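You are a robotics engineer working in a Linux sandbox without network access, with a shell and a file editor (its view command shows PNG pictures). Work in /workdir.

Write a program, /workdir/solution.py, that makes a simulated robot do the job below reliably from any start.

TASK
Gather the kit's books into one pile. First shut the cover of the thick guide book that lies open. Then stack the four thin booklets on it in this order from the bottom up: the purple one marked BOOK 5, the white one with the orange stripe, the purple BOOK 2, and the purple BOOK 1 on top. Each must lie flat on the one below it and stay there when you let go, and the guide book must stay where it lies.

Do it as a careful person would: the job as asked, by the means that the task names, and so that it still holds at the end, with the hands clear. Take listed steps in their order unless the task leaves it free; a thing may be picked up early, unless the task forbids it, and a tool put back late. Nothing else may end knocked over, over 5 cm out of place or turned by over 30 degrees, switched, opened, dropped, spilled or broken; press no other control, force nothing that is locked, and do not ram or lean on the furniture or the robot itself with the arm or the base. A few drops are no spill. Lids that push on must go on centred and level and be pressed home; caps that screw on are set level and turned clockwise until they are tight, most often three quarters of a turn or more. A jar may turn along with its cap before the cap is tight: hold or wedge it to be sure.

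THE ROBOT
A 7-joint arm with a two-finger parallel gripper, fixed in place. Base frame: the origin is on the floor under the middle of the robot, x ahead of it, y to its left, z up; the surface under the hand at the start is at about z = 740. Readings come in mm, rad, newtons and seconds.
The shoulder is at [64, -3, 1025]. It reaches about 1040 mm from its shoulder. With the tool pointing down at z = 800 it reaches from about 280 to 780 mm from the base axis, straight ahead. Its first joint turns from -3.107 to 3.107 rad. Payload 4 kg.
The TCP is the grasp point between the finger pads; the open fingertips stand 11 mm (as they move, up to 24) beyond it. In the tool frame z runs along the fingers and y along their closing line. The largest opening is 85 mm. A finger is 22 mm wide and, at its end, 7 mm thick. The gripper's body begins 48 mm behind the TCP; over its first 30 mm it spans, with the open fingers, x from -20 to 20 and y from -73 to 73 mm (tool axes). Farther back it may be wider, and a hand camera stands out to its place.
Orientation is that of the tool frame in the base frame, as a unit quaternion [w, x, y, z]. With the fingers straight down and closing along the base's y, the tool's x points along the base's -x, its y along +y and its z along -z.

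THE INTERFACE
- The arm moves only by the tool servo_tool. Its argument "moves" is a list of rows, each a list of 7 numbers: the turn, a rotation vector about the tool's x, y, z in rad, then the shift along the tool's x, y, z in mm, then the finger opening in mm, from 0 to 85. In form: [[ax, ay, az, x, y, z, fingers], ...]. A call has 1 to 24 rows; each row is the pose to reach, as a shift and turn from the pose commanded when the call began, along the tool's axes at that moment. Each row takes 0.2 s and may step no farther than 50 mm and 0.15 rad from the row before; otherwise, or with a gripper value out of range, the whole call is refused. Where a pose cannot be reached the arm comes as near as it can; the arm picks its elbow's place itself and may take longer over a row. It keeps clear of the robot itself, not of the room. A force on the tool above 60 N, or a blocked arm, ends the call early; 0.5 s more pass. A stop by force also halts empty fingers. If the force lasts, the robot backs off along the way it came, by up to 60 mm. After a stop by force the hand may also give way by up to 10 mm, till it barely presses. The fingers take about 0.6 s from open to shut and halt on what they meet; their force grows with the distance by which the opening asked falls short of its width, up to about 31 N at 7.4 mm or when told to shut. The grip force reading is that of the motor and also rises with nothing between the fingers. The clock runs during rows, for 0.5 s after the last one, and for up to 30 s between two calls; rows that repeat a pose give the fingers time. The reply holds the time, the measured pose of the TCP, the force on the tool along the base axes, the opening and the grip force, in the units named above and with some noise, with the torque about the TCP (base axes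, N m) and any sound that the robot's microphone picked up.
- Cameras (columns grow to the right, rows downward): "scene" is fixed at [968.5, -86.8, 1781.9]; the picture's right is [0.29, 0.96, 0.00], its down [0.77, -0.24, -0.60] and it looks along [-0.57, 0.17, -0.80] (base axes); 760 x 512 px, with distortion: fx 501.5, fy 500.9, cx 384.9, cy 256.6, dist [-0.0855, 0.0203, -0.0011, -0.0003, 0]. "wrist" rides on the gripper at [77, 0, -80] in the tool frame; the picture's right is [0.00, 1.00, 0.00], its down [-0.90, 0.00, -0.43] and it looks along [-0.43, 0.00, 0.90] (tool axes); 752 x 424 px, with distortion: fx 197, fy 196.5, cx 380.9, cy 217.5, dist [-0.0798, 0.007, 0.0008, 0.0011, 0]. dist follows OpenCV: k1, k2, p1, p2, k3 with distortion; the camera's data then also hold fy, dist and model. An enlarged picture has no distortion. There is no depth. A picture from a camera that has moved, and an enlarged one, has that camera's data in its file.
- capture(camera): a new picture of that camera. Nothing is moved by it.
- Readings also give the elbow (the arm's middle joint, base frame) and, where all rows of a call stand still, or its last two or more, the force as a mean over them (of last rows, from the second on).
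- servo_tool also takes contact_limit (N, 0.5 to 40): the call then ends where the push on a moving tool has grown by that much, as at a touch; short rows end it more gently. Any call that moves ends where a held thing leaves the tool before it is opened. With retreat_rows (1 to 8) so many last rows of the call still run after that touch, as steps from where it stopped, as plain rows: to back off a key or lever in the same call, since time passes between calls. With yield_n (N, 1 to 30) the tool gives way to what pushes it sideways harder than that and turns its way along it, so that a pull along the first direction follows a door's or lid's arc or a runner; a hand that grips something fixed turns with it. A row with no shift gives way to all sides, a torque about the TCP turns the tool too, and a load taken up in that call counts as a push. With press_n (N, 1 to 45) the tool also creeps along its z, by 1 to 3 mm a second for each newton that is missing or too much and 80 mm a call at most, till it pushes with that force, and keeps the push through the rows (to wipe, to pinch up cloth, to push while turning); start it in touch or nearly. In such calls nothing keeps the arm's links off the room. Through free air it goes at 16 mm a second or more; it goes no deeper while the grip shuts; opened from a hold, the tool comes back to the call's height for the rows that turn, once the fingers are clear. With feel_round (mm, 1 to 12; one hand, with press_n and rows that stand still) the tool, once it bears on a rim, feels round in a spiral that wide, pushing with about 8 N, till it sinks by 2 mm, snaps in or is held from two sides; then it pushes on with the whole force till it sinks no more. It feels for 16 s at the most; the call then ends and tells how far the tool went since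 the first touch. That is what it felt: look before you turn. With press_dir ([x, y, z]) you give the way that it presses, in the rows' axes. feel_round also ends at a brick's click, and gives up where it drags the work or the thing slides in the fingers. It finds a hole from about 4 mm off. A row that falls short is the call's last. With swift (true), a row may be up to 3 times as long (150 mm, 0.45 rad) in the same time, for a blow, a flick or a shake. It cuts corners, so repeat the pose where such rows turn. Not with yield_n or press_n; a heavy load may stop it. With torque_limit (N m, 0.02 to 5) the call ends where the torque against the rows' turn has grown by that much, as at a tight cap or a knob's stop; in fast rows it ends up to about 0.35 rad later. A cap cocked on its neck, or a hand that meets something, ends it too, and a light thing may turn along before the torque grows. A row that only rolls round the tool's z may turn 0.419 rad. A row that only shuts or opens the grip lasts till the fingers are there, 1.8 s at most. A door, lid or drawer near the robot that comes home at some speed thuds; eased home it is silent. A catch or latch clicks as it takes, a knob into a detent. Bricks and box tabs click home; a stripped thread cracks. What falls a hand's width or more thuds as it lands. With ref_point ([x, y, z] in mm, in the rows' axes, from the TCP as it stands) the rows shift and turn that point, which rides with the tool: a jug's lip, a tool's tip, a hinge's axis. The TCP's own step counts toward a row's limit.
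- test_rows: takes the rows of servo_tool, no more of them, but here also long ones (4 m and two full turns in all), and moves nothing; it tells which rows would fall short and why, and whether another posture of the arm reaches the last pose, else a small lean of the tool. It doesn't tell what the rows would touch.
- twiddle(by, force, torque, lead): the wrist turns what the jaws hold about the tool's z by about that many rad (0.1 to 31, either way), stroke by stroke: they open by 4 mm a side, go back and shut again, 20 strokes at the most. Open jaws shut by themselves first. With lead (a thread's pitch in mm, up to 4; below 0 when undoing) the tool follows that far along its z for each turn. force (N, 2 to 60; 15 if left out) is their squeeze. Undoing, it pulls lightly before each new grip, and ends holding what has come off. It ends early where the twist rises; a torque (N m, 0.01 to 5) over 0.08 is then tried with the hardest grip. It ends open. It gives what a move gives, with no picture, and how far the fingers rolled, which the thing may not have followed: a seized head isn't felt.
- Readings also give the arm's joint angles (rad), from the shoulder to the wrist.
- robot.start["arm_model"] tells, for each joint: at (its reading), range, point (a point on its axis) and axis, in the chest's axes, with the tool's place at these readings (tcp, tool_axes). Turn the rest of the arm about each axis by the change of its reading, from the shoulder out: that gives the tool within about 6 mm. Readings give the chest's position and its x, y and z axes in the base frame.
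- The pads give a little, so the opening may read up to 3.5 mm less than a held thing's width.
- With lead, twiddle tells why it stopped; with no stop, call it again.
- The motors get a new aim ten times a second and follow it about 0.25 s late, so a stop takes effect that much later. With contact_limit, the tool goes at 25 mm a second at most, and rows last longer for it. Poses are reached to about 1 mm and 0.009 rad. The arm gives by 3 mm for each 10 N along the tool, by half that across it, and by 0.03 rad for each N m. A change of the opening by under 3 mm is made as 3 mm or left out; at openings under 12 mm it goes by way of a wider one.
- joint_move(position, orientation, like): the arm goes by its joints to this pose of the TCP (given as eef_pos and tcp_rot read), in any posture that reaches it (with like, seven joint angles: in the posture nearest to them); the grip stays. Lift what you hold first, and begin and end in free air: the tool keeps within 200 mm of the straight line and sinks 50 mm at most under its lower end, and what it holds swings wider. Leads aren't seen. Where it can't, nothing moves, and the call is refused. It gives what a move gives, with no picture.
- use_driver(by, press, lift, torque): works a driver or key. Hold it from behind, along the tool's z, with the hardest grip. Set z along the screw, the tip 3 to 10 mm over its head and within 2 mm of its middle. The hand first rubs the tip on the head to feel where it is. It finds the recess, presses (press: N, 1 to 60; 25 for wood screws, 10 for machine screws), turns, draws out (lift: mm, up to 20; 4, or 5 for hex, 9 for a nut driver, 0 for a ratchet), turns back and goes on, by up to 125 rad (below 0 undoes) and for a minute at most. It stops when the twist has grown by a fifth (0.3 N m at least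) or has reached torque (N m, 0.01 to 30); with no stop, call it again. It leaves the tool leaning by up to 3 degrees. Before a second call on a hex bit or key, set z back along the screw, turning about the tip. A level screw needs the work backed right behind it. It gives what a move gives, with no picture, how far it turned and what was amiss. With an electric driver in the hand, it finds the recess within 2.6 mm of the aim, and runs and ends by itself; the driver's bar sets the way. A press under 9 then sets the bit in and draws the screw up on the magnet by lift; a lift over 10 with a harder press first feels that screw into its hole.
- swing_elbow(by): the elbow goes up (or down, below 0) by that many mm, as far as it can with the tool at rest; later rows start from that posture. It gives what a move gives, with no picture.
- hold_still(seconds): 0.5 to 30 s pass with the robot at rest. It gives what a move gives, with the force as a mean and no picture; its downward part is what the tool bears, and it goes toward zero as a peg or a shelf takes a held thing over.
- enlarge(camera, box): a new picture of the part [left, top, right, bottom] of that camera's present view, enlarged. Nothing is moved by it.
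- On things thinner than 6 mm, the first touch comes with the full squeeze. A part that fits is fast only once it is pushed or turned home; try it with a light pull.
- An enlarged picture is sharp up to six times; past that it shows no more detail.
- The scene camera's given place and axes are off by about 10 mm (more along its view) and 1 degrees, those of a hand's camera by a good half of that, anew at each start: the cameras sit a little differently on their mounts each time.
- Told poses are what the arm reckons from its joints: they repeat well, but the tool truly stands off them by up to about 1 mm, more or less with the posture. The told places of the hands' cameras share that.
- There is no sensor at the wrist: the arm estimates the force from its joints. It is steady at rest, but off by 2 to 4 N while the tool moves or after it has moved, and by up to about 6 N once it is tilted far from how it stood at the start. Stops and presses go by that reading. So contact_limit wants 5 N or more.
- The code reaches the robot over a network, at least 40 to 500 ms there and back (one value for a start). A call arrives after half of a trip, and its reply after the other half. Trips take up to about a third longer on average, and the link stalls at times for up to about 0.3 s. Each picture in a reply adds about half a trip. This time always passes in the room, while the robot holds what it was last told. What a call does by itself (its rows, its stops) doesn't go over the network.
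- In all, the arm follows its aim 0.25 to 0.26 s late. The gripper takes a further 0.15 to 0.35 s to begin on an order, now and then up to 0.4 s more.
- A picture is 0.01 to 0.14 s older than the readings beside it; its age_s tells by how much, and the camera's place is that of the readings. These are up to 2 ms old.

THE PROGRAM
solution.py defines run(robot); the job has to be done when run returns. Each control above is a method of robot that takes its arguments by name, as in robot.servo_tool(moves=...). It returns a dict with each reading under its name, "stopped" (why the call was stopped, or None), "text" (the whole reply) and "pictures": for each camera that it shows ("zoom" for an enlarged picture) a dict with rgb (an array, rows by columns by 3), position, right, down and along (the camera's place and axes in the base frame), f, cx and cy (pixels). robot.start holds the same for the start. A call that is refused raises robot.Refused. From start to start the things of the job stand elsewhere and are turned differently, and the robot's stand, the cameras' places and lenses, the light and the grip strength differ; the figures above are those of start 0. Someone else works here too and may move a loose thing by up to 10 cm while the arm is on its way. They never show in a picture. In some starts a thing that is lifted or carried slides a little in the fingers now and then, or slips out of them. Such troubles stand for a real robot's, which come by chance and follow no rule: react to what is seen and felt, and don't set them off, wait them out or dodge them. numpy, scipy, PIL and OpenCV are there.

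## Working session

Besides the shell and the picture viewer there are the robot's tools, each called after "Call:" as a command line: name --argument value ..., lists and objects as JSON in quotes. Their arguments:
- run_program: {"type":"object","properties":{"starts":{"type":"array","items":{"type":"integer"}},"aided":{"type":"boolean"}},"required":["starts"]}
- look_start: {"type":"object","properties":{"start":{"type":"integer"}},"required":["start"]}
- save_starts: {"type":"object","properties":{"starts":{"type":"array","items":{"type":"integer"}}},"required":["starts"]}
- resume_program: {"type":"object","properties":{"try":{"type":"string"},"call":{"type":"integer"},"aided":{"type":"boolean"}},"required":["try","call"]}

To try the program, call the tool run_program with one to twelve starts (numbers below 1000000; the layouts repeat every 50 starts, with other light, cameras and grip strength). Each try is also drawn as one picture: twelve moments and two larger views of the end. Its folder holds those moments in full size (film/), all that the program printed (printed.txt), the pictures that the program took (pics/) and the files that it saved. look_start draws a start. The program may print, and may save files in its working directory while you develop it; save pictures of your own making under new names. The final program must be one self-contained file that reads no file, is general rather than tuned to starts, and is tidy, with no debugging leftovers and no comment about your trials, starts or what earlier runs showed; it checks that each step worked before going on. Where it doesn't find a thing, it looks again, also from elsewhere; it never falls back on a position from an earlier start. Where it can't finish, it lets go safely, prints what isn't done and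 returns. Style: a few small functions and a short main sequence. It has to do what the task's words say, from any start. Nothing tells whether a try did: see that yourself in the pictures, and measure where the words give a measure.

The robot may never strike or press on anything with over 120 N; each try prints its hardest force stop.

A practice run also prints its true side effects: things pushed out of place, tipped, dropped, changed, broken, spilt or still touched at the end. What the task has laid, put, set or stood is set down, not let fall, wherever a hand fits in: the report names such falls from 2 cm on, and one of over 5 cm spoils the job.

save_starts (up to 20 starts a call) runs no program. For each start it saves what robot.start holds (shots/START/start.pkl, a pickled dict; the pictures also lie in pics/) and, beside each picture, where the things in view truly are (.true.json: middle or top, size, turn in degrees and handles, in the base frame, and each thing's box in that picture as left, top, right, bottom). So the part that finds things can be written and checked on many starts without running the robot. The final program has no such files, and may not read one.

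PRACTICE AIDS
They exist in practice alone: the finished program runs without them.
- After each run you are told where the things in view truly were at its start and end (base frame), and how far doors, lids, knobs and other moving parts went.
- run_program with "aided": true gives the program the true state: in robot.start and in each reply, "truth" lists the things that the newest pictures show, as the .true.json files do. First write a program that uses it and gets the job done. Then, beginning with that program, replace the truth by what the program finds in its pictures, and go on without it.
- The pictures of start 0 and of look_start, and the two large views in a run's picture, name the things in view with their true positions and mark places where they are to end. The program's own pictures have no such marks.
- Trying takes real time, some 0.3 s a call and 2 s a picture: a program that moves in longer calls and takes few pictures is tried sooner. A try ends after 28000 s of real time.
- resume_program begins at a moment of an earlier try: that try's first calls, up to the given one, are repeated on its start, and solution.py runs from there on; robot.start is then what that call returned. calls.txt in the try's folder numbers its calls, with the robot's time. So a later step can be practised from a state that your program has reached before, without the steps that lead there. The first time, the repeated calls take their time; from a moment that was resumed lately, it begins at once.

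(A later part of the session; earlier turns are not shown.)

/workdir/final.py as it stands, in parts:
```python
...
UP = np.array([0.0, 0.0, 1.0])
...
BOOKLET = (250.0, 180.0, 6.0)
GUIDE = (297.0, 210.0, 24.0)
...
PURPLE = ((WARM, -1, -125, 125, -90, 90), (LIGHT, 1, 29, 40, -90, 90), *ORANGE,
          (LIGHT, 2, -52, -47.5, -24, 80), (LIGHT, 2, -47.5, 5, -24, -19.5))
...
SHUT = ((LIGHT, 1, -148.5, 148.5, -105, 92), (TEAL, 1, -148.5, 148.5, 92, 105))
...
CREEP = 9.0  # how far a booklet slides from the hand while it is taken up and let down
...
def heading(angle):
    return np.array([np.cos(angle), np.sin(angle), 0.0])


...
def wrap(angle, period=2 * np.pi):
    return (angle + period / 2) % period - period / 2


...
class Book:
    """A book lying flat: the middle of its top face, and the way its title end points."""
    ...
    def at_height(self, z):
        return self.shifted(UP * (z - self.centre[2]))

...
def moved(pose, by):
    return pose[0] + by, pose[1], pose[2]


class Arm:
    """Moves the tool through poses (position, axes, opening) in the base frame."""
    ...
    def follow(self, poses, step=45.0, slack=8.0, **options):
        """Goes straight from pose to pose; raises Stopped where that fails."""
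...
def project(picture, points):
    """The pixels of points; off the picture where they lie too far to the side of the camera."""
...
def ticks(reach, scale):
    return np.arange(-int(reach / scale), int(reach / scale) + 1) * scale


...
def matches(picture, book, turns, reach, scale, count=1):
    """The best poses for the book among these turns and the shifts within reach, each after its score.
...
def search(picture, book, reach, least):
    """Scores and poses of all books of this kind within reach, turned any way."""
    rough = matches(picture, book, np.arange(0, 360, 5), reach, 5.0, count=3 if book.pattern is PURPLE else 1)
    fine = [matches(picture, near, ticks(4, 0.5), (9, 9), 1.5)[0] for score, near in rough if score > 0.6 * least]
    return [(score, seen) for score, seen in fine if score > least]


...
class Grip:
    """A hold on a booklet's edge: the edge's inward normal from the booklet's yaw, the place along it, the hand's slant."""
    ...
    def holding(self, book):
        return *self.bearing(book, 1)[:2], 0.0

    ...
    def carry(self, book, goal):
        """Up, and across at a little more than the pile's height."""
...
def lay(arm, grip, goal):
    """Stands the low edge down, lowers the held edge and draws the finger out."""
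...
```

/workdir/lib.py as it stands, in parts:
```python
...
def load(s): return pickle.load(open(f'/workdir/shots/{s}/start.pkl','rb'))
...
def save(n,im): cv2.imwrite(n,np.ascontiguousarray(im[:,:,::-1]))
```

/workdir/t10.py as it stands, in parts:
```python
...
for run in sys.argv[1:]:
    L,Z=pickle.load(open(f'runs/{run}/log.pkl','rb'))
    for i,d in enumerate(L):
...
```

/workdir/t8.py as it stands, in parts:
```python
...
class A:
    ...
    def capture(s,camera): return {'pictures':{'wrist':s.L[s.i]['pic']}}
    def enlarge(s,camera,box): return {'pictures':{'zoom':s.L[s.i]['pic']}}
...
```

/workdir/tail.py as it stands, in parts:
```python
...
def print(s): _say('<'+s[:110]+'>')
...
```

```bash
cd /workdir; python - <<'E'
import pickle,numpy as np
np.set_printoptions(precision=2,suppress=True,linewidth=200)
J=pickle.load(open('runs/044_start159/joints.pkl','rb'))
for j in J:
    if 118<j[1]<170: print(j[0][:28].ljust(28),'%.1f'%j[1],np.round(j[2]),np.array(j[4]),np.round(j[5]),j[6],j[7],j[8])
E
```

```text
drag<slide                   118.6 [429.   3. 770.] [ 0.53  0.72  0.75  2.14 -0.9   0.62  0.83] [ 306.  136. 1338.] None 0.0 [6.0, -2.6, 10.9]
withdraw<rise                120.2 [425.   5. 855.] [ 0.69  0.56  0.97  2.08 -0.64  0.83  0.62] [ 239.  139. 1379.] None 0.0 [0.9, -0.4, 1.4]
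travel<view_from             122.8 [363.   5. 988.] [ 1.34 -0.24  1.13  2.16  0.31  0.93 -0.36] [  47.  -96. 1434.] None 85.2 [0.8, 1.3, 0.0]
travel<take                  131.4 [295.  21. 887.] [ 3.06 -0.91  1.75  2.37  0.98  1.68  0.27] [ 388.  -14. 1288.] None 85.2 [0.5, -1.0, 2.4]
travel<take                  132.4 [296.  21. 886.] [ 3.06 -1.09  1.59  2.37  0.96  1.87  0.14] [ 430.  -18. 1225.] None 85.2 [0.9, -1.3, 2.1]
withdraw<rise                134.1 [ 296.   21. 1006.] [ 2.8  -0.6   1.48  2.19  0.77  1.82  0.67] [ 283.  -67. 1376.] None 85.2 [1.7, -0.3, 1.8]
_u<travel                    138.7 [323. 102. 978.] [ 1.36  0.34 -0.05  2.41  0.98  1.26  1.94] [  94.  134. 1422.] None 85.2 [2.4, 2.7, 3.3]
travel<take                  140.1 [322. 102. 877.] [ 1.39  0.7  -0.02  2.48  1.15  1.04  1.52] [ 115.  266. 1346.] None 85.2 [3.1, 2.9, 2.9]
take<lift_over               141.1 [322. 102. 788.] [1.41 1.04 0.02 2.43 1.33 0.93 1.21] [ 122.  357. 1239.] None 85.2 [2.2, 1.9, 2.9]
take<lift_over               143.2 [364.  72. 757.] [1.29 1.16 0.1  2.46 1.62 0.89 1.02] [ 172.  370. 1191.] None 85.2 [1.9, 2.6, 1.0]
take<lift_over               146.0 [352.  90. 797.] [1.45 1.23 0.08 2.32 1.24 1.07 1.38] [ 113.  393. 1165.] None 48.0 [4.2, 1.1, 0.3]
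take<lift_over               147.7 [351.  90. 797.] [1.45 1.24 0.08 2.32 1.23 1.08 1.38] [ 112.  395. 1161.] None 6.0 [3.4, 1.7, 1.1]
lift_over<g                  152.5 [ 588. -237.  842.] [0.09 1.51 0.4  0.52 0.67 1.91 2.77] [ 479.   34. 1048.] None 6.0 [-1.1, 2.5, 2.8]
lay<lift_over                153.9 [ 588. -239.  822.] [0.08 1.57 0.41 0.46 0.67 1.93 2.76] [ 480.   29. 1024.] None 6.0 [1.1, 2.2, 7.3]
lay<lift_over                156.1 [ 586. -240.  817.] [0.07 1.55 0.39 0.47 0.66 1.92 2.76] [ 480.   26. 1029.] None 48.5 [0.0, -3.6, 1.7]
withdraw<lay                 157.3 [ 581. -238.  806.] [0.08 1.33 0.32 0.81 0.55 1.62 2.47] [ 469.   27. 1121.] None 48.5 [0.9, -1.5, 2.2]
withdraw<lay                 159.4 [ 581. -197.  805.] [0.13 1.33 0.3  0.82 0.53 1.66 2.44] [ 466.   48. 1124.] None 48.5 [-1.8, -3.0, 1.3]
withdraw<lay                 160.8 [ 580. -198.  906.] [0.14 1.17 0.34 0.84 0.55 1.75 2.55] [ 445.   51. 1187.] None 48.5 [-1.2, -3.0, 1.9]
travel<view_from             166.2 [ 476. -268.  955.] [-0.05  0.59  0.7   1.49 -0.21  1.18  0.89] [ 295.  -18. 1373.] None 85.2 [-0.9, -0.9, 0.2]
travel<view_from             168.4 [ 449. -277.  988.] [ 0.    0.41  0.88  1.68 -0.4   1.04  0.38] [ 234.   -8. 1408.] None 85.2 [1.0, 1.3, 1.4]
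```

View /workdir/runs/044_start159/film/05_156s.png

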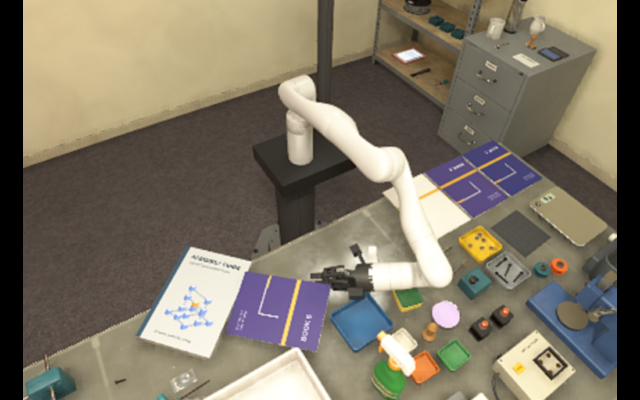

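```bash
cd /workdir; cat runs/0{27,28,30,31,34,43,44}_*/printed.txt | grep -o 'lift a-\?[0-9]* s-\?[0-9]* t-\?[0-9]* \(UNFOLD \)\?\[[^]]*\]' | sed 's/UNFOLD //' | awk '{a=substr($2,2)+0; if(a<0)a=-a; k[a]++; if(a>0) print} END{for(x in k) print "along",x,k[x]}' | sort | head -120; cat offl2.py
```

```text
along 0 137
along 28 56
along 46 6
along 56 41
along 91 11
lift a-28 s48 t-1 [5 2 0^]
lift a-28 s48 t-13 [16 2 1^]
lift a-28 s48 t-4 [2 -2 0^]
lift a-28 s48 t-8 [14 0 0^]
lift a-28 s48 t0 [10 0 0^+]
lift a-28 s48 t0 [10 0 0^]
lift a-28 s48 t0 [10 0 2^]
lift a-28 s48 t0 [10 2 0^]
lift a-28 s48 t0 [12 2 0^]
lift a-28 s48 t0 [12 2 0^]
lift a-28 s48 t0 [13 -2 0^]
lift a-28 s48 t0 [13 0 1^]
lift a-28 s48 t0 [2 0 0^]
lift a-28 s48 t0 [2 0 0^]
lift a-28 s48 t0 [2 2 0^]
lift a-28 s48 t0 [3 -2 0^]
lift a-28 s48 t0 [4 -2 0^]
lift a-28 s48 t0 [4 0 1^]
lift a-28 s48 t0 [5 -0 0^]
lift a-28 s48 t0 [5 0 0^]
lift a-28 s48 t0 [5 0 0^]
lift a-28 s48 t0 [5 2 0^]
lift a-28 s48 t0 [8 -2 1^]
lift a-28 s48 t0 [8 -2 2^]
lift a-28 s48 t0 [8 2 0^]
lift a-28 s48 t0 [8 2 0^]
lift a-28 s48 t1 [0 0 1^]
lift a-28 s48 t1 [12 0 0^]
lift a-28 s48 t1 [12 2 0^]
lift a-28 s48 t1 [15 2 1^+]
lift a-28 s48 t1 [16 2 0^]
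lift a-28 s48 t1 [5 -2 0^]
lift a-28 s48 t1 [6 -2 0^]
lift a-28 s48 t1 [8 -0 0^]
lift a-28 s48 t1 [8 2 0^]
lift a-28 s48 t2 [10 0 1^]
lift a-28 s48 t2 [12 0 0^]
lift a-28 s48 t2 [2 0 0^]
lift a-28 s48 t2 [3 0 0^]
lift a-28 s48 t2 [5 2 0^]
lift a-28 s48 t2 [6 -4 0^]
lift a-28 s48 t2 [6 0 0^]
lift a-28 s48 t2 [6 0 1^]
lift a-28 s48 t2 [8 0 0^]
lift a-28 s48 t7 [12 0 1^]
lift a-28 s48 t7 [6 0 0^]
lift a-46 s48 t2 [2 2 0^]
lift a-46 s48 t3 [2 0 0^]
lift a-56 s48 t-7 [-2 0 1^]
lift a-56 s48 t-9 [6 0 0^]
lift a-56 s48 t0 [0 2 0^]
lift a-56 s48 t0 [10 2 0^]
lift a-56 s48 t0 [10 2 2^]
lift a-56 s48 t0 [12 0 0^]
lift a-56 s48 t0 [12 2 2^]
lift a-56 s48 t0 [14 0 1^]
lift a-56 s48 t0 [14 2 0^]
lift a-56 s48 t0 [16 -5 -2^]
lift a-56 s48 t0 [2 0 0^]
lift a-56 s48 t0 [24 -10 -6^]
lift a-56 s48 t0 [4 2 2^]
lift a-56 s48 t0 [6 2 0^]
lift a-56 s48 t1 [13 0 1^]
lift a-56 s48 t1 [14 2 0^]
lift a-56 s48 t1 [3 0 0^]
lift a-56 s48 t1 [6 0 1^]
lift a-56 s48 t1 [6 0 2^]
lift a-56 s48 t1 [6 2 0^]
lift a-56 s48 t1 [8 0 0^]
lift a-56 s48 t2 [0 -2 0^]
lift a-56 s48 t2 [10 -4 -1^]
lift a-56 s48 t2 [10 0 2^]
lift a-56 s48 t2 [12 -2 -1^]
lift a-56 s48 t2 [12 2 1^]
lift a-56 s48 t2 [18 -2 0^]
lift a-56 s48 t2 [2 0 0^]
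lift a-56 s48 t2 [3 2 0^]
lift a-56 s48 t2 [4 2 0^]
lift a-56 s48 t2 [6 2 1^]
lift a-56 s48 t3 [14 -5 -2^]
lift a-56 s48 t3 [4 0 1^]
lift a-56 s48 t4 [-2 0 0^]
lift a-56 s48 t5 [10 0 1^]
lift a-56 s48 t5 [10 0 2^]
lift a-56 s48 t6 [10 2 2^]
lift a-56 s48 t6 [5 -2 0^]
lift a-56 s48 t6 [5 2 0^]
lift a-56 s48 t9 [14 0 1^]
lift a-91 s48 t0 [-2 2 1^]
lift a-91 s48 t1 [12 2 4^]
lift a-91 s48 t13 [10 4 3^]
lift a28 s-20 t-107 [-5 -10 0^]
lift a28 s-20 t-97 [-4 -15 -0^]
lift a28 s-48 t-103 [-2 -10 0^]
lift a28 s-48 t-106 [2 -12 0^]
lift a28 s-48 t-106 [2 -16 0^]
lift a28 s-48 t-114 [4 -5 2^]
lift a28 s-48 t-92 [-1 2 0^]
lift a28 s-48 t-92 [-4 -15 -2^]
lift a28 s-48 t-93 [-0 -10 -0^]
lift a28 s-48 t-93 [-0 -6 0^]
lift a46 s-48 t-90 [3 -14 2^]
lift a46 s-48 t-92 [0 -6 -1^]
lift a46 s-48 t-92 [0 -8 0^]
lift a46 s-48 t-93 [-2 -2 0^]
lift a56 s-48 t-88 [-2 -10 0^]
lift a91 s-35 t-90 [-2 -18 0^]
lift a91 s-35 t-90 [2 -24 0^]
lift a91 s-35 t-90 [2 -3 0^]
lift a91 s-35 t-90 [86 -20 43^]
lift a91 s-48 t-90 [2 -15 -2^]
lift a91 s-48 t-93 [0 -3 -2^]
lift a91 s-48 t-94 [0 -15 -5^]
lift a91 s-48 t-95 [0 0 -2^]
import time,sys
from final import *
import lib
from multiprocessing import Pool
def world(T):
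    g=[t for t in T if t['name']=='assembly guide book'][0]
    guide=Book('guide',GUIDE,OPEN,np.array([*g['centre'][:2],764.]),np.radians(g['yaw'])+np.pi/2)
    B=sorted([t for t in T if t['name']=='plan booklet'],key=lambda t:t['centre'][1])
    books=[Book(n,BOOKLET,PURPLE,np.array([*t['centre'][:2],746.]),np.radians(t['yaw'])-np.pi/2) for n,t in zip(ORDER,B)]
    xs=[b.centre[0] for b in books if b.centre[0] in (390,440,490) and abs(wrap(b.yaw-np.pi))<1e-3]
    return guide,books,xs[-1]-110
def ext(poses):
    q=np.array([posture(*p[:2]) for p in poses])
    return np.abs(np.unwrap(q[:,3])).max(), q[:,4].max(), q[:,2].max(), q[:,1].max()
def one(s):
    guide,books,edge=world(lib.truth(s))
    t0=time.time()
    cp=sum(plan_cover(guide),[])
    o=f'{s} e{edge:.0f} cov m{clearance(cp):.0f} tw%.1f tip%.1f |'%ext(cp)[:2]
    pile=guide
    for i,b in enumerate(books):
        try:
            m,sh,g,goal=plan_move(b,pile,books[i+1:],edge)
            if m<-5 and abs(wrap(b.yaw,np.pi/2))>.07: o+=' STR(%.0f)'%m; b=replace(b,yaw=b.yaw-wrap(b.yaw,np.pi/2)); m,sh,g,goal=plan_move(b,pile,books[i+1:],edge)
            if sh is None: raise Stuck
            th=b.shifted(sh)
            P=[*g.approach(th), *g.carry(th, goal), *g.release(goal)]
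            room = clearance(P)
            o+=f" g{np.degrees(g.slant):.0f} t{np.degrees(goal.yaw-b.yaw):.0f}{'X' if abs(wrap(goal.yaw - pile.yaw, np.pi)) > 1 else ''} m{room:.0f} M{m:.0f} tw%.1f tip%.1f|"%ext(P)[:2]
        except Stuck: o+=' NONE |'
        pile=pile.shifted(UP*6)
    return o+' %.0fs'%(time.time()-t0)
if __name__=='__main__':
    with Pool(4) as p:
        for o in p.imap(one,[int(a) for a in sys.argv[1:]] or range(40)): print(o,flush=True)
```

```bash
cd /workdir; cat runs/045_start159/printed.txt | cut -c1-600 | head; tail -22 runs/045_start159/solution.py; cat final.py > solution.py; cat >> solution.py <<'E'


def run(robot):
    from PIL import Image
    arm=Arm(robot); arm.opening=0.
    pile=Book('guide',GUIDE,SHUT,np.array([500.0, -321.39162850125973, 764.0]),-3.141593)
    book=Book('BOOK 5',BOOKLET,PURPLE,np.array([424.74999999999994, 2.6083714987402686, 746.0]),1.570796)
    grip=Grip(-np.pi/2,91.,np.radians(-35)); goal=replace(book,centre=pile.centre+UP*6-heading(-np.pi/2)*CREEP,yaw=0.)
    ims=[]
    def shot():
        p=robot.capture(camera='scene')['pictures']['scene']
        c=project(p,np.array([490,-280,770.])).astype(int)
        ims.append(robot.enlarge(camera='scene',box=[int(c[0]-110),int(c[1]-80),int(c[0]+110),int(c[1]+80)])['pictures']['zoom']['rgb'])
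    way=[moved(w,UP*38) for w in grip.carry(book,goal)]
    arm.follow(way,step=30.); shot()
    arm.follow([grip.holding(goal)],step=6.); shot()
    lay(arm,grip,goal); shot()
    ims=[cv2.resize(i,(440,320)) for i in ims]
    Image.fromarray(np.hstack(ims)).save('carry_high.png')
E
```

```text
2.9970010203347517 [-5.0e-02  2.5e+02  0.0e+00] Grip(side=-1.5707963267948966, along=np.float64(0.0), slant=np.float64(-0.08726646259971647))
Traceback (most recent call last):
  File "solution.py", line 848, in run
    arm.follow([w],step=30.); shot(); print(arm.reply['width'],arm.reply['wrist_force'],arm.reply['wrist_torque'])
    ~~~~~~~~~~^^^^^^^^^^^^^^
  File "solution.py", line 217, in follow
        print("The guide is shut and the four booklets are stacked on it.")


def run(robot):
    from PIL import Image
    arm=Arm(robot); arm.opening=0.
    pile=Book('guide',GUIDE,SHUT,np.array([500.0, -321.39162850125973, 764.0]),-3.141593)
    book=Book('BOOK 5',BOOKLET,PURPLE,np.array([424.74999999999994, 2.6083714987402686, 746.0]),1.570796)
    m,sh,grip,goal=plan_move(book,pile,[],379.7)
    print(m,sh,grip)
    ims=[]
    def shot():
        p=robot.capture(camera='scene')['pictures']['scene']
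        c=project(p,np.array([470,-170,770.])).astype(int)
        ims.append(robot.enlarge(camera='scene',box=[int(c[0]-110),int(c[1]-80),int(c[0]+110),int(c[1]+80)])['pictures']['zoom']['rgb'])
    shot()
    for w in grip.carry(book,goal)[:5]:
        arm.follow([w],step=30.); shot(); print(arm.reply['width'],arm.reply['wrist_force'],arm.reply['wrist_torque'])
    ims=[cv2.resize(i,(440,320)) for i in ims]
    Image.fromarray(np.vstack([np.hstack(ims[:3]),np.hstack(ims[3:])])).save('carry_steps.png')
```

Call:
resume_program --try "044_start159" --call 56

```text
start 159: the program ran to its end; ended at 165 s after 13 calls; force stops 0; side effects: none; picture: runs/047_start159/film.png
truly, at the start (base frame, mm): guide book cover middle [500.0, -530.0, 772.0], turned to 175.0 degrees (shut 0.0, open 175.0); plan booklet middle [478.0, -14.0, 743.0], turned 179.0 degrees; assembly guide book middle [500.0, -320.0, 751.0], turned 90.0 degrees; plan booklet middle [490.0, 240.0, 743.0], turned -90.0 degrees; plan booklet middle [490.0, 430.0, 743.0], turned -90.0 degrees; plan booklet middle [490.0, 620.0, 743.0], turned -90.0 degrees
truly, at the end (base frame, mm): guide book cover middle [500.0, -320.0, 763.0], turned to -0.0 degrees (shut 0.0, open 175.0); plan booklet middle [496.0, -331.0, 767.0], turned 88.0 degrees; assembly guide book middle [500.0, -320.0, 751.0], turned 90.0 degrees; plan booklet middle [490.0, 240.0, 743.0], turned -90.0 degrees; plan booklet middle [490.0, 430.0, 743.0], turned -90.0 degrees; plan booklet middle [490.0, 620.0, 743.0], turned -90.0 degrees; finished parts tray middle [720.0, -190.0, 754.0], turned -90.0 degrees; sponge middle [715.0, -35.0, 756.0]; plate cleaner spray trigger middle [850.0, -240.0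, 920.0], turned to -0.0 degrees (shut 0.0, open 20.0); long screw tray middle [825.0, -140.0, 750.0], turned -86.0 degrees; plate cleaner spray middle [880.0, -235.0, 852.0], turned 10.0 degrees; felt glue dauber middle [845.0, -60.0, 774.0], turned -90.0 degrees; short steel rod middle [687.0, 111.0, 745.0], turned 162.0 degrees; bed glue tin middle [825.0, 20.0, 747.0], turned -90.0 degrees; short screw tray middle [902.0, -132.0, 750.0], turned -93.0 degrees; short steel rod middle [666.0, 125.0, 745.0], turned -55.0 degrees
truly, parts that move: guide book cover turns from 0 (shut) to 175 (open) degrees: 175 at the start, -0 to 175 on the way, -0 at the end; plate cleaner spray trigger turns from 0 (shut) to 20 (open) degrees: -0 at the start, -0 to -0 on the way, -0 at the end
```

```bash
cd /workdir; cat final.py > solution.py; cat >> solution.py <<'E'


def run(robot):
    from PIL import Image
    arm=Arm(robot); arm.opening=0.
    pile=Book('guide',GUIDE,SHUT,np.array([500.0, -321.39162850125973, 764.0]),-3.141593)
    book=Book('BOOK 5',BOOKLET,PURPLE,np.array([424.74999999999994, 2.6083714987402686, 746.0]),1.570796)
    grip=Grip(-np.pi/2,91.,np.radians(-35)); goal=replace(book,centre=pile.centre+UP*6-heading(-np.pi/2)*CREEP,yaw=0.)
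    ims=[]
    def shot():
        p=robot.capture(camera='scene')['pictures']['scene']
        c=project(p,np.array([490,-220,770.])).astype(int)
        ims.append(robot.enlarge(camera='scene',box=[int(c[0]-110),int(c[1]-80),int(c[0]+110),int(c[1]+80)])['pictures']['zoom']['rgb'])
    way=grip.carry(book,goal)
    arm.follow(way[:4],step=30.); shot()
    arm.follow(way[4:],step=30.); shot()
    ims=[cv2.resize(i,(440,320)) for i in ims]
    Image.fromarray(np.hstack(ims)).save('carry_low.png')
E
```

```text
(no output)
```

Call:
resume_program --try "044_start159" --call 56

```text
start 159: the program ran to its end; ended at 154 s after 6 calls; force stops 0; side effects: booklet is still touched; picture: runs/048_start159/film.png
truly, at the start (base frame, mm): guide book cover middle [500.0, -530.0, 772.0], turned to 175.0 degrees (shut 0.0, open 175.0); plan booklet middle [478.0, -14.0, 743.0], turned 179.0 degrees; assembly guide book middle [500.0, -320.0, 751.0], turned 90.0 degrees; plan booklet middle [490.0, 240.0, 743.0], turned -90.0 degrees; plan booklet middle [490.0, 430.0, 743.0], turned -90.0 degrees; plan booklet middle [490.0, 620.0, 743.0], turned -90.0 degrees
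truly, at the end (base frame, mm): guide book cover middle [500.0, -320.0, 763.0], turned to -0.0 degrees (shut 0.0, open 175.0); plan booklet middle [497.0, -336.0, 808.0], turned 90.0 degrees; assembly guide book middle [500.0, -320.0, 751.0], turned 90.0 degrees; plan booklet middle [490.0, 240.0, 743.0], turned -90.0 degrees; plan booklet middle [490.0, 430.0, 743.0], turned -90.0 degrees; plan booklet middle [490.0, 620.0, 743.0], turned -90.0 degrees; finished parts tray middle [720.0, -190.0, 754.0], turned -90.0 degrees; sponge middle [715.0, -35.0, 756.0]; plate cleaner spray trigger middle [850.0, -240.0, 920.0], turned to -0.0 degrees (shut 0.0, open 20.0); long screw tray middle [825.0, -140.0, 750.0], turned -86.0 degrees; plate cleaner spray middle [880.0, -235.0, 852.0], turned 10.0 degrees; felt glue dauber middle [845.0, -60.0, 774.0], turned -90.0 degrees; short screw tray middle [902.0, -132.0, 750.0], turned -93.0 degrees; white tool tray middle [863.0, -445.0, 767.0], turned -97.0 degrees; bed glue tin middle [825.0, 20.0, 747.0], turned -90.0 degrees; short steel rod middle [666.0, 125.0, 745.0], turned -55.0 degrees
truly, parts that move: guide book cover turns from 0 (shut) to 175 (open) degrees: 175 at the start, -0 to 175 on the way, -0 at the end; plate cleaner spray trigger turns from 0 (shut) to 20 (open) degrees: -0 at the start, -0 to -0 on the way, -0 at the end
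```

View /workdir/runs/048_start159/carry_low.png

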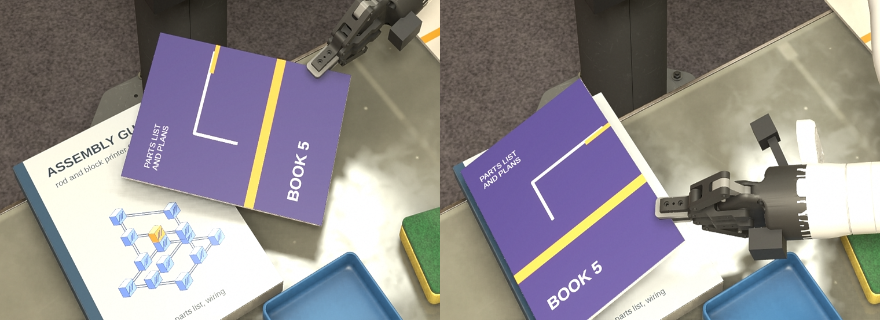

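```bash
cd /workdir; cat > solution.py <<'E'
def run(robot):
    r=robot.capture(camera='scene')
    print(r['eef_pos'],r['width'])
E
```

```text
(no output)
```

Call:
resume_program --try "044_start159" --call 57

```text
start 159: the program crashed; ended at 153 s after 1 calls; force stops 0; side effects: booklet is still touched; picture: runs/049_start159/film.png
truly, at the start (base frame, mm): guide book cover middle [500.0, -530.0, 772.0], turned to 175.0 degrees (shut 0.0, open 175.0); plan booklet middle [478.0, -14.0, 743.0], turned 179.0 degrees; assembly guide book middle [500.0, -320.0, 751.0], turned 90.0 degrees; plan booklet middle [490.0, 240.0, 743.0], turned -90.0 degrees; plan booklet middle [490.0, 430.0, 743.0], turned -90.0 degrees; plan booklet middle [490.0, 620.0, 743.0], turned -90.0 degrees
truly, at the end (base frame, mm): guide book cover middle [500.0, -320.0, 763.0], turned to -0.0 degrees (shut 0.0, open 175.0); plan booklet middle [498.0, -333.0, 811.0], turned 89.0 degrees; assembly guide book middle [500.0, -320.0, 751.0], turned 90.0 degrees; plan booklet middle [490.0, 240.0, 743.0], turned -90.0 degrees; plan booklet middle [490.0, 430.0, 743.0], turned -90.0 degrees; plan booklet middle [490.0, 620.0, 743.0], turned -90.0 degrees; finished parts tray middle [720.0, -190.0, 754.0], turned -90.0 degrees; sponge middle [715.0, -35.0, 756.0]; plate cleaner spray trigger middle [850.0, -240.0, 920.0], turned to -0.0 degrees (shut 0.0, open 20.0); long screw tray middle [825.0, -140.0, 750.0], turned -86.0 degrees; plate cleaner spray middle [880.0, -235.0, 852.0], turned 10.0 degrees; felt glue dauber middle [845.0, -60.0, 774.0], turned -90.0 degrees; short screw tray middle [902.0, -132.0, 750.0], turned -93.0 degrees;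 white tool tray middle [863.0, -445.0, 767.0], turned -97.0 degrees; bed glue tin middle [825.0, 20.0, 747.0], turned -90.0 degrees; short steel rod middle [666.0, 125.0, 745.0], turned -55.0 degrees
truly, parts that move: guide book cover turns from 0 (shut) to 175 (open) degrees: 175 at the start, -0 to 175 on the way, -0 at the end; plate cleaner spray trigger turns from 0 (shut) to 20 (open) degrees: -0 at the start, -0 to -0 on the way, -0 at the end
Traceback (most recent call last):
  File "solution.py", line 3, in run
    print(r['eef_pos'],r['width'])
          ~^^^^^^^^^^^
KeyError: 'eef_pos'
```

```bash
cd /workdir; python - <<'E'
from PIL import Image
import numpy as np
fs=['runs/044_start159/film/04_120s.png','runs/044_start159/film/05_156s.png','runs/044_start159/film/06_185s.png','runs/044_start159/film/07_233s.png']
ims=[np.array(Image.open(f).convert('RGB').crop((60,180,460,400)).resize((800,440))) for f in fs]
Image.fromarray(np.vstack([np.hstack(ims[:2]),np.hstack(ims[2:])])).save('my/cmp159.png')
E
ls runs/044_start159/pics | head -60
```

```text
000_scene.json
000_scene.png
000_wrist.json
000_wrist.png
004_wrist.json
004_wrist.png
007_wrist.json
007_wrist.png
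010_wrist.json
010_wrist.png
012_wrist.json
012_wrist.png
016_wrist.json
016_wrist.png
017_zoom.json
017_zoom.png
018_zoom.json
018_zoom.png
020_zoom.json
020_zoom.png
022_wrist.json
022_wrist.png
025_wrist.json
025_wrist.png
027_wrist.json
027_wrist.png
033_wrist.json
033_wrist.png
044_wrist.json
044_wrist.png
045_wrist.json
045_wrist.png
048_wrist.json
048_wrist.png
049_zoom.json
049_zoom.png
054_wrist.json
054_wrist.png
059_wrist.json
059_wrist.png
060_zoom.json
060_zoom.png
069_wrist.json
069_wrist.png
084_wrist.json
084_wrist.png
085_zoom.json
085_zoom.png
090_wrist.json
090_wrist.png
095_wrist.json
095_wrist.png
096_zoom.json
096_zoom.png
100_wrist.json
100_wrist.png
105_wrist.json
105_wrist.png
106_zoom.json
106_zoom.png
```

View /workdir/my/cmp159.png

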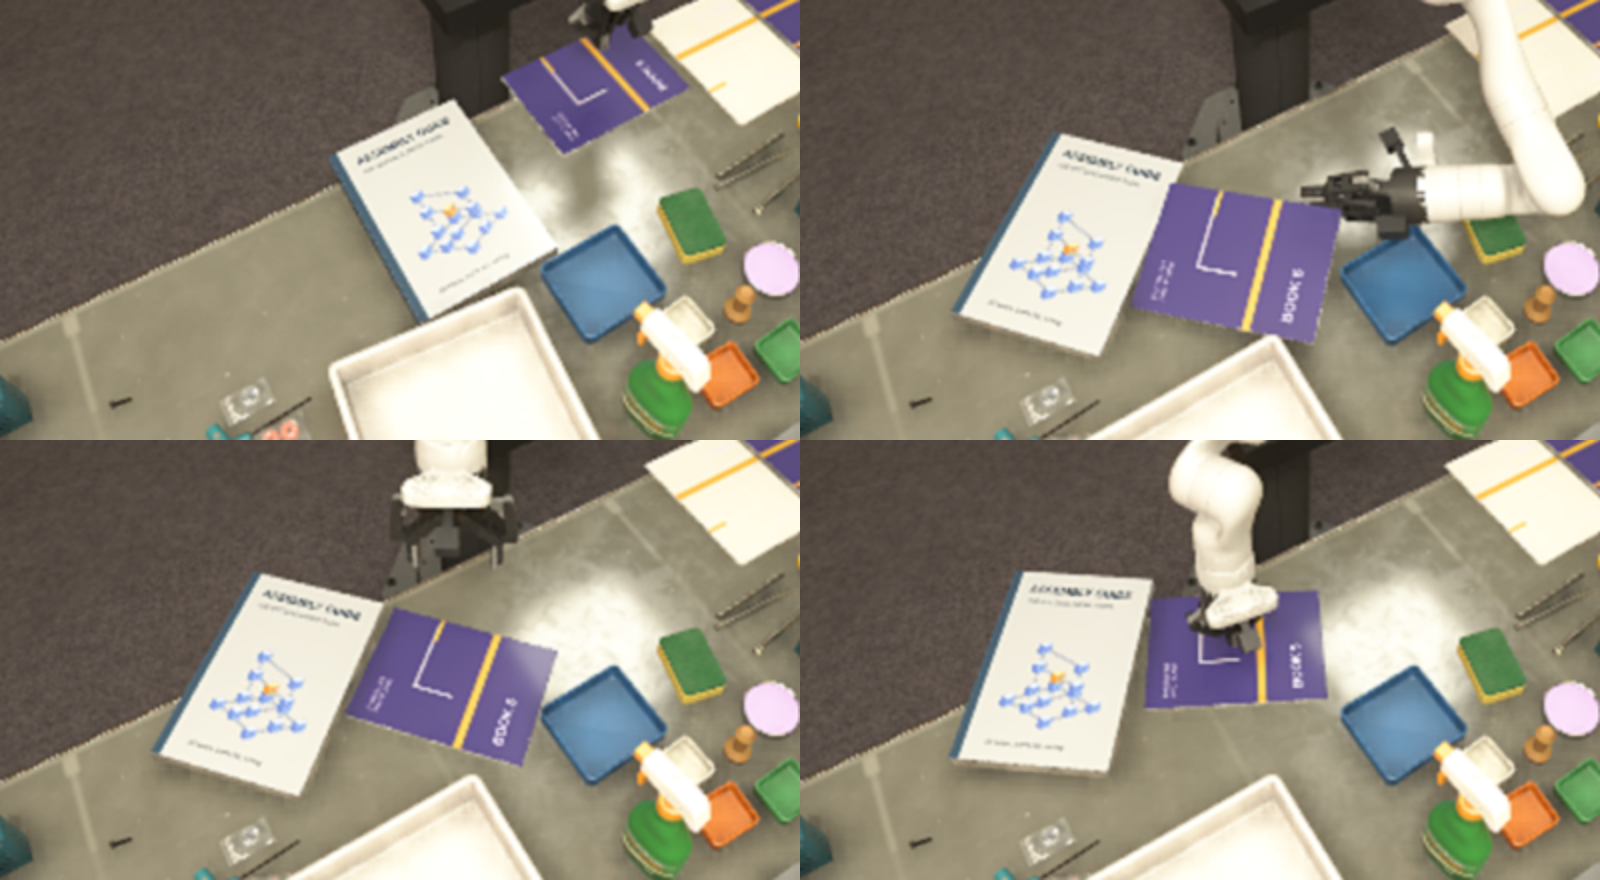

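```bash
cd /workdir; cat > t11.py <<'E'
import pickle,glob,sys
from final import *
from multiprocessing import Pool
def one(d):
    L,_=pickle.load(open(d+'/log.pkl','rb'))
    F=[e for e in L if 'found' in e]
    G=[e for e in F if e['found']['name']=='guide']
    if not G: return d+' none'
    g=replace(Book(**G[-1]['found']),pattern=SHUT).at_height(764.)
    o=d[5:]+' '
    for e in F:
        b=e['found']
        if b['name']!='guide' and b['centre'][2]>765:
            r=search(e['pic'],g,(160,320),0.2)
            here=matches(e['pic'],g,ticks(4,.5),(9,9),1.5)[0][0]
            if not r: o+=' [none %.2f]'%here; continue
            s,f=r[0]
            o+=' [%s %.2f/%.2f %.0f %.0f %.0f]'%(b['name'][-1],s,here,*(f.centre-g.centre)[:2],np.degrees(wrap(f.yaw-g.yaw)))
    return o
if __name__=='__main__':
    ds=sorted(sum([glob.glob('runs/%s_*'%k) for k in sys.argv[1:]],[]))
    with Pool(4) as p:
        for o in p.imap(one,ds): print(o,flush=True)
E
OMP_NUM_THREADS=1 python t11.py 034 043 044
```

```text
034_start30  [5 0.81/0.81 0 0 0] [t 0.69/0.69 0 0 0] [2 0.63/0.63 0 0 0] [1 0.54/0.54 0 0 0]
034_start35  [5 0.73/0.73 0 -2 0] [t 0.79/0.79 0 -2 0] [2 0.67/0.67 0 -2 0] [1 0.58/0.58 0 -2 0]
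034_start36  [5 0.67/0.67 0 -2 0] [t 0.68/0.68 0 -2 0] [2 0.68/0.68 0 -2 0] [1 0.48/0.48 2 -2 0] [1 0.60/0.60 0 -2 0]
034_start37  [5 0.61/0.61 0 0 0] [t 0.62/0.62 0 -2 0] [2 0.64/0.64 0 -2 0] [1 0.54/0.54 -2 0 0]
034_start38  [5 0.75/0.75 0 0 0] [t 0.78/0.78 0 0 0] [2 0.70/0.70 0 0 0] [1 0.61/0.61 0 0 0]
034_start39  [5 0.59/0.59 2 0 -0] [t 0.74/0.74 2 -2 0] [t 0.67/0.67 0 0 0] [2 0.50/0.50 -2 0 -1] [1 0.33/0.46 -43 114 89]
034_start50  [5 0.73/0.73 0 -2 0] [t 0.74/0.74 -2 0 -0] [2 0.66/0.66 -2 0 -0] [1 0.57/0.57 -2 0 -0]
034_start51  [5 0.74/0.74 0 0 0] [t 0.69/0.69 0 -2 0] [2 0.57/0.57 0 2 0] [1 0.60/0.60 0 0 0]
034_start52  [5 0.45/0.45 -0 0 0] [t 0.46/0.45 -0 0 0] [2 0.47/0.48 -2 0 -0] [1 0.28/0.39 41 -46 -90]
034_start53  [5 0.82/0.82 2 0 0] [t 0.79/0.79 0 0 0] [2 0.68/0.68 0 0 0] [1 0.60/0.60 2 0 0]
043_start54  [5 0.77/0.77 -2 0 0] [t 0.73/0.73 -2 0 0] [2 0.64/0.64 -0 0 0] [1 0.51/0.51 -2 0 1]
043_start55  [5 0.76/0.76 0 0 0] [t 0.53/0.53 0 0 0] [2 0.48/0.48 0 0 0] [1 0.42/0.49 44 -42 -90]
043_start57  [5 0.69/0.69 0 0 0] [t 0.71/0.71 -2 0 0] [2 0.63/0.63 -2 0 0] [1 0.34/0.44 16 121 90]
043_start58  [5 0.75/0.75 -2 -2 0] [t 0.74/0.74 0 -2 0] [2 0.68/0.68 -2 -2 0] [1 0.61/0.61 0 -2 0]
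043_start59  [5 0.45/0.45 0 -2 0] [t 0.49/0.49 0 -2 0] [2 0.50/0.50 0 0 0] [1 0.38/0.38 0 0 0]
043_start62  [5 0.74/0.74 0 2 0] [t 0.59/0.59 -2 0 -1] [2 0.49/0.49 -2 2 0] [1 0.45/0.45 0 0 0]
043_start63  [5 0.68/0.68 -2 0 0] [t 0.77/0.77 -2 2 0] [2 0.67/0.67 -2 0 0] [1 0.54/0.54 -2 2 0]
043_start64  [5 0.66/0.66 0 0 0] [5 0.82/0.82 0 -2 0] [t 0.70/0.70 0 -2 0] [2 0.67/0.67 0 0 0] [1 0.60/0.60 0 0 0]
043_start69  [5 0.73/0.73 0 0 0] [t 0.65/0.65 -2 2 0] [2 0.48/0.48 -4 2 -0] [2 0.47/0.47 -2 2 -0] [1 0.30/0.25 12 110 90]
043_start74  [5 0.53/0.53 -2 0 0] [t 0.56/0.56 0 0 0] [2 0.62/0.62 -2 0 0] [1 0.48/0.48 -2 0 0]
043_start79  [5 0.38/0.38 -2 0 0] [t 0.45/0.45 -2 0 0] [2 0.48/0.48 -2 0 0] [1 0.29/0.33 166 326 106]
043_start81  [5 0.60/0.60 2 0 0] [t 0.64/0.64 0 0 0] [2 0.50/0.50 0 -0 -0] [1 0.43/0.43 0 0 -0]
044_start109  [5 0.59/0.60 -2 -2 0] [t 0.56/0.56 -2 -2 0] [2 0.61/0.61 -2 -2 0] [1 0.46/0.45 -2 -0 0]
044_start114  [5 0.76/0.76 0 0 0] [t 0.66/0.66 0 0 0] [2 0.63/0.63 0 0 0] [1 0.55/0.55 -0 0 0]
044_start131  [5 0.75/0.75 0 0 0] [t 0.74/0.74 2 0 0] [2 0.60/0.60 0 0 -0] [1 0.50/0.50 0 0 -0]
044_start159  [5 0.87/-0.01 -70 -218 -47] [5 0.92/0.02 -70 -218 -47] [5 0.92/0.03 -88 -226 -39] [5 0.89/0.02 -97 -231 -36] [5 0.90/0.02 -98 -233 -35] [5 0.91/0.02 -104 -235 -33] [5 0.91/0.01 -104 -234 -33] [5 0.91/0.01 -107 -235 -31] [t 0.93/0.02 -107 -235 -31] [2 0.91/0.04 -107 -235 -31] [1 0.91/-0.02 -108 -235 -31]
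044_start164  [5 0.72/0.72 0 0 0] [t 0.66/0.66 0 -2 0] [2 0.64/0.64 0 -2 0] [1 0.61/0.61 0 0 0]
044_start59  [5 0.42/0.44 -46 -42 90] [5 0.65/0.65 0 2 0] [5 0.71/0.71 -2 0 0] [t 0.73/0.73 -2 0 0] [2 0.67/0.67 -2 0 0] [1 0.59/0.59 0 0 0]
```

```bash
cd /workdir; cp final.py final_v3.py; sed -i 's/o+=f" g{np.degrees(g.slant):.0f}/o+=f" a{g.along:.0f} g{np.degrees(g.slant):.0f}/; s/ tw%.1f tip%.1f|"%ext(P)\[:2\]/|"/' offl2.py; OMP_NUM_THREADS=1 python offl2.py > my/plan_v3.txt; cat my/plan_v3.txt | cut -c1-170
```

```text
0 e280 cov m34 tw0.9 tip1.5 | STR(-19) a0 g-48 t-89 m25 M3| a0 g-48 t-89 m25 M3| a0 g-48 t-89 m25 M3| a0 g-48 t-89 m25 M3| 17s
1 e330 cov m40 tw1.5 tip1.4 | a-28 g48 t-2 m43 M3| STR(-19) a-28 g48 t0 m39 M3| a-28 g48 t0 m43 M3| a-28 g48 t0 m43 M3| 15s
2 e380 cov m42 tw1.1 tip1.3 | a-91 g48 t-0 m9 M-18| a0 g-5 t-91 m25 M4| a0 g-5 t-91 m25 M4| a0 g-5 t-91 m25 M4| 13s
3 e330 cov m40 tw1.5 tip1.4 | STR(-22) a46 g-48 t-90 m31 M1| a-28 g48 t0 m43 M3| a-28 g48 t0 m43 M3| a-28 g48 t0 m43 M3| 15s
4 e380 cov m43 tw1.8 tip1.2 | a0 g35 t0 m26 M6| a0 g48 t3 m51 M5| a0 g48 t1 m68 M5| a0 g35 t0 m26 M6| 13s
5 e330 cov m40 tw1.5 tip1.4 | a-28 g48 t0 m43 M3| a0 g-35 t-92 m26 M3| a-28 g48 t0 m43 M3| a-28 g48 t0 m43 M3| 14s
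6 e330 cov m40 tw1.5 tip1.4 | a-28 g48 t0 m43 M3| a0 g48 t-5 m28 M5| a-28 g48 t0 m43 M3| a-28 g48 t0 m43 M3| 14s
7 e380 cov m34 tw1.1 tip1.6 | a-91 g48 t12 m32 M-2| a0 g-5 t-78 m25 M4| a0 g-5 t-78 m25 M4| a0 g-5 t-78 m25 M4| 13s
8 e380 cov m37 tw1.6 tip1.3 | STR(-35) a0 g-48 t-90 m29 M3| a0 g48 t0 m34 M5| a0 g48 t0 m34 M5| a0 g48 t0 m34 M5| 16s
9 e380 cov m43 tw1.8 tip1.2 | a91 g-35 t-89 m9 M-17| a0 g35 t0 m26 M6| a0 g35 t0 m26 M6| a0 g35 t0 m26 M6| 13s
10 e280 cov m36 tw1.5 tip1.3 | a-28 g48 t0 m35 M3| a-28 g48 t0 m33 M3| a-28 g48 t0 m35 M3| a-28 g48 t0 m35 M3| 14s
11 e330 cov m30 tw1.4 tip1.5 | a-28 g48 t-8 m26 M3| a-28 g48 t-11 m28 M3| a-56 g48 t0 m23 M-0| a-56 g48 t0 m23 M-0| 13s
12 e280 cov m39 tw1.3 tip1.4 | a0 g35 t-1 m29 M5| a0 g-48 t-80 m26 M2| a0 g-48 t-82 m25 M1| a0 g-48 t-82 m25 M1| 16s
13 e280 cov m31 tw1.0 tip1.5 | a0 g-35 t-78 m25 M4| a0 g-48 t-91 m25 M2| a0 g-48 t-91 m25 M2| a0 g-48 t-93 m25 M-1| 14s
14 e380 cov m37 tw1.6 tip1.3 | a0 g-48 t-92 m13 M-8| a0 g48 t0 m34 M5| a0 g48 t0 m34 M5| a0 g48 t0 m34 M5| 15s
15 e330 cov m40 tw1.5 tip1.4 | a-28 g48 t0 m35 M3| a-28 g48 t0 m43 M3| a-28 g48 t0 m43 M3| a-28 g48 t0 m43 M3| 15s
16 e330 cov m30 tw1.4 tip1.5 | a-56 g48 t0 m23 M-0| a0 g-35 t-86 m26 M5| a-56 g48 t0 m23 M-0| a-56 g48 t0 m23 M-0| 15s
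17 e280 cov m36 tw1.5 tip1.3 | STR(-39) a46 g-48 t-90 m25 M1| a-28 g48 t0 m35 M3| a-28 g48 t0 m35 M3| a-28 g48 t0 m35 M3| 20s
18 e280 cov m53 tw1.4 tip1.3 | a0 g48 t0 m51 M5| STR(-11) a0 g-48 t-90 m25 M2| a0 g48 t0 m51 M5| a-28 g48 t4 m46 M3| 19s
19 e380 cov m40 tw1.3 tip1.4 | a0 g-48 t-92 m25 M2| a0 g-20 t-99 m26 M2| a0 g-5 t-94 m25 M2| a0 g-5 t-94 m25 M2| 15s
20 e330 cov m40 tw1.5 tip1.4 | a46 g-48 t-90 m28 M1| a-28 g48 t0 m43 M3| a-28 g48 t0 m43 M3| a-28 g48 t0 m43 M3| 15s
21 e280 cov m36 tw1.5 tip1.3 | STR(-36) a-28 g48 t0 m33 M3| a-28 g48 t0 m35 M3| a-28 g48 t0 m35 M3| a-28 g48 t0 m35 M3| 18s
22 e380 cov m43 tw1.8 tip1.2 | a-28 g48 t8 m36 M3| a0 g35 t0 m26 M6| a0 g35 t0 m26 M6| a0 g35 t0 m26 M6| 13s
23 e330 cov m30 tw1.4 tip1.5 | a-56 g48 t0 m23 M-0| a-56 g48 t-6 m35 M1| a-56 g48 t0 m23 M-0| a-56 g48 t0 m23 M-0| 14s
24 e330 cov m32 tw1.3 tip1.3 | a-46 g48 t1 m61 M1| a0 g-35 t-86 m29 M2| a0 g-35 t-86 m29 M2| a0 g-35 t-86 m29 M2| 18s
25 e280 cov m37 tw1.2 tip1.5 | a-56 g48 t-4 m24 M0| a-56 g48 t0 m15 M-9| a-56 g48 t0 m15 M-9| a-56 g48 t0 m15 M-9| 19s
26 e330 cov m40 tw1.5 tip1.4 | a-28 g48 t0 m43 M3| STR(-35) a-28 g48 t0 m35 M3| a-28 g48 t0 m43 M3| a-28 g48 t0 m43 M3| 21s
27 e280 cov m52 tw0.8 tip1.4 | a0 g-48 t-88 m25 M4| a0 g-48 t-91 m25 M-0| a0 g-48 t-88 m25 M4| a0 g-48 t-94 m24 M-4| 18s
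28 e380 cov m37 tw1.6 tip1.3 | a0 g-35 t-77 m30 M5| a0 g48 t0 m34 M5| a0 g48 t0 m34 M5| a0 g48 t0 m34 M5| 15s
29 e380 cov m50 tw1.9 tip1.2 | a0 g5 t-12X m65 M-32| a0 g5 t-19 m72 M7| a0 g-20 t-102 m27 M-1| a0 g-20 t-102 m27 M-1| 13s
30 e280 cov m53 tw1.4 tip1.3 | STR(-36) a91 g-48 t-90 m25 M-3| a0 g48 t0 m51 M5| a0 g48 t0 m51 M5| a0 g48 t0 m51 M5| 17s
31 e330 cov m35 tw0.9 tip1.6 | STR(-38) a0 g-48 t-102 m28 M3| a0 g-35 t-100 m29 M3| a0 g-35 t-102 m29 M3| a0 g-35 t-102 m29 M3| 17s
32 e330 cov m40 tw1.5 tip1.4 | a-56 g48 t5 m26 M1| a-28 g48 t0 m43 M3| a-28 g48 t0 m43 M3| a-28 g48 t0 m43 M3| 14s
33 e330 cov m40 tw1.5 tip1.4 | STR(-22) a46 g-48 t-90 m29 M1| a-28 g48 t0 m43 M3| a-28 g48 t0 m43 M3| a-28 g48 t0 m43 M3| 16s
34 e280 cov m37 tw1.2 tip1.5 | a-56 g48 t0 m15 M-9| a0 g-48 t-93 m25 M-0| a-56 g48 t0 m15 M-9| a-56 g48 t0 m15 M-9| 12s
35 e280 cov m36 tw1.5 tip1.3 | STR(-36) a-28 g48 t0 m26 M3| a-28 g48 t0 m35 M3| a-28 g48 t0 m35 M3| a-28 g48 t0 m35 M3| 16s
36 e280 cov m36 tw1.5 tip1.3 | STR(-35) a-28 g48 t0 m33 M3| a-28 g48 t0 m35 M3| a-28 g48 t0 m35 M3| a-28 g48 t0 m35 M3| 14s
37 e280 cov m36 tw1.5 tip1.3 | STR(-39) a46 g-48 t-90 m25 M1| a-28 g48 t0 m35 M3| a-28 g48 t0 m35 M3| a-28 g48 t0 m35 M3| 14s
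38 e330 cov m47 tw1.6 tip1.3 | a0 g48 t0 m62 M5| a-28 g48 t6 m46 M3| a0 g48 t0 m62 M5| a0 g48 t0 m62 M5| 13s
39 e280 cov m35 tw0.9 tip1.4 | STR(-10) a0 g-48 t-89 m25 M4| a0 g-48 t-89 m25 M4| a0 g-48 t-89 m25 M4| a0 g-48 t-89 m25 M4| 11s
```

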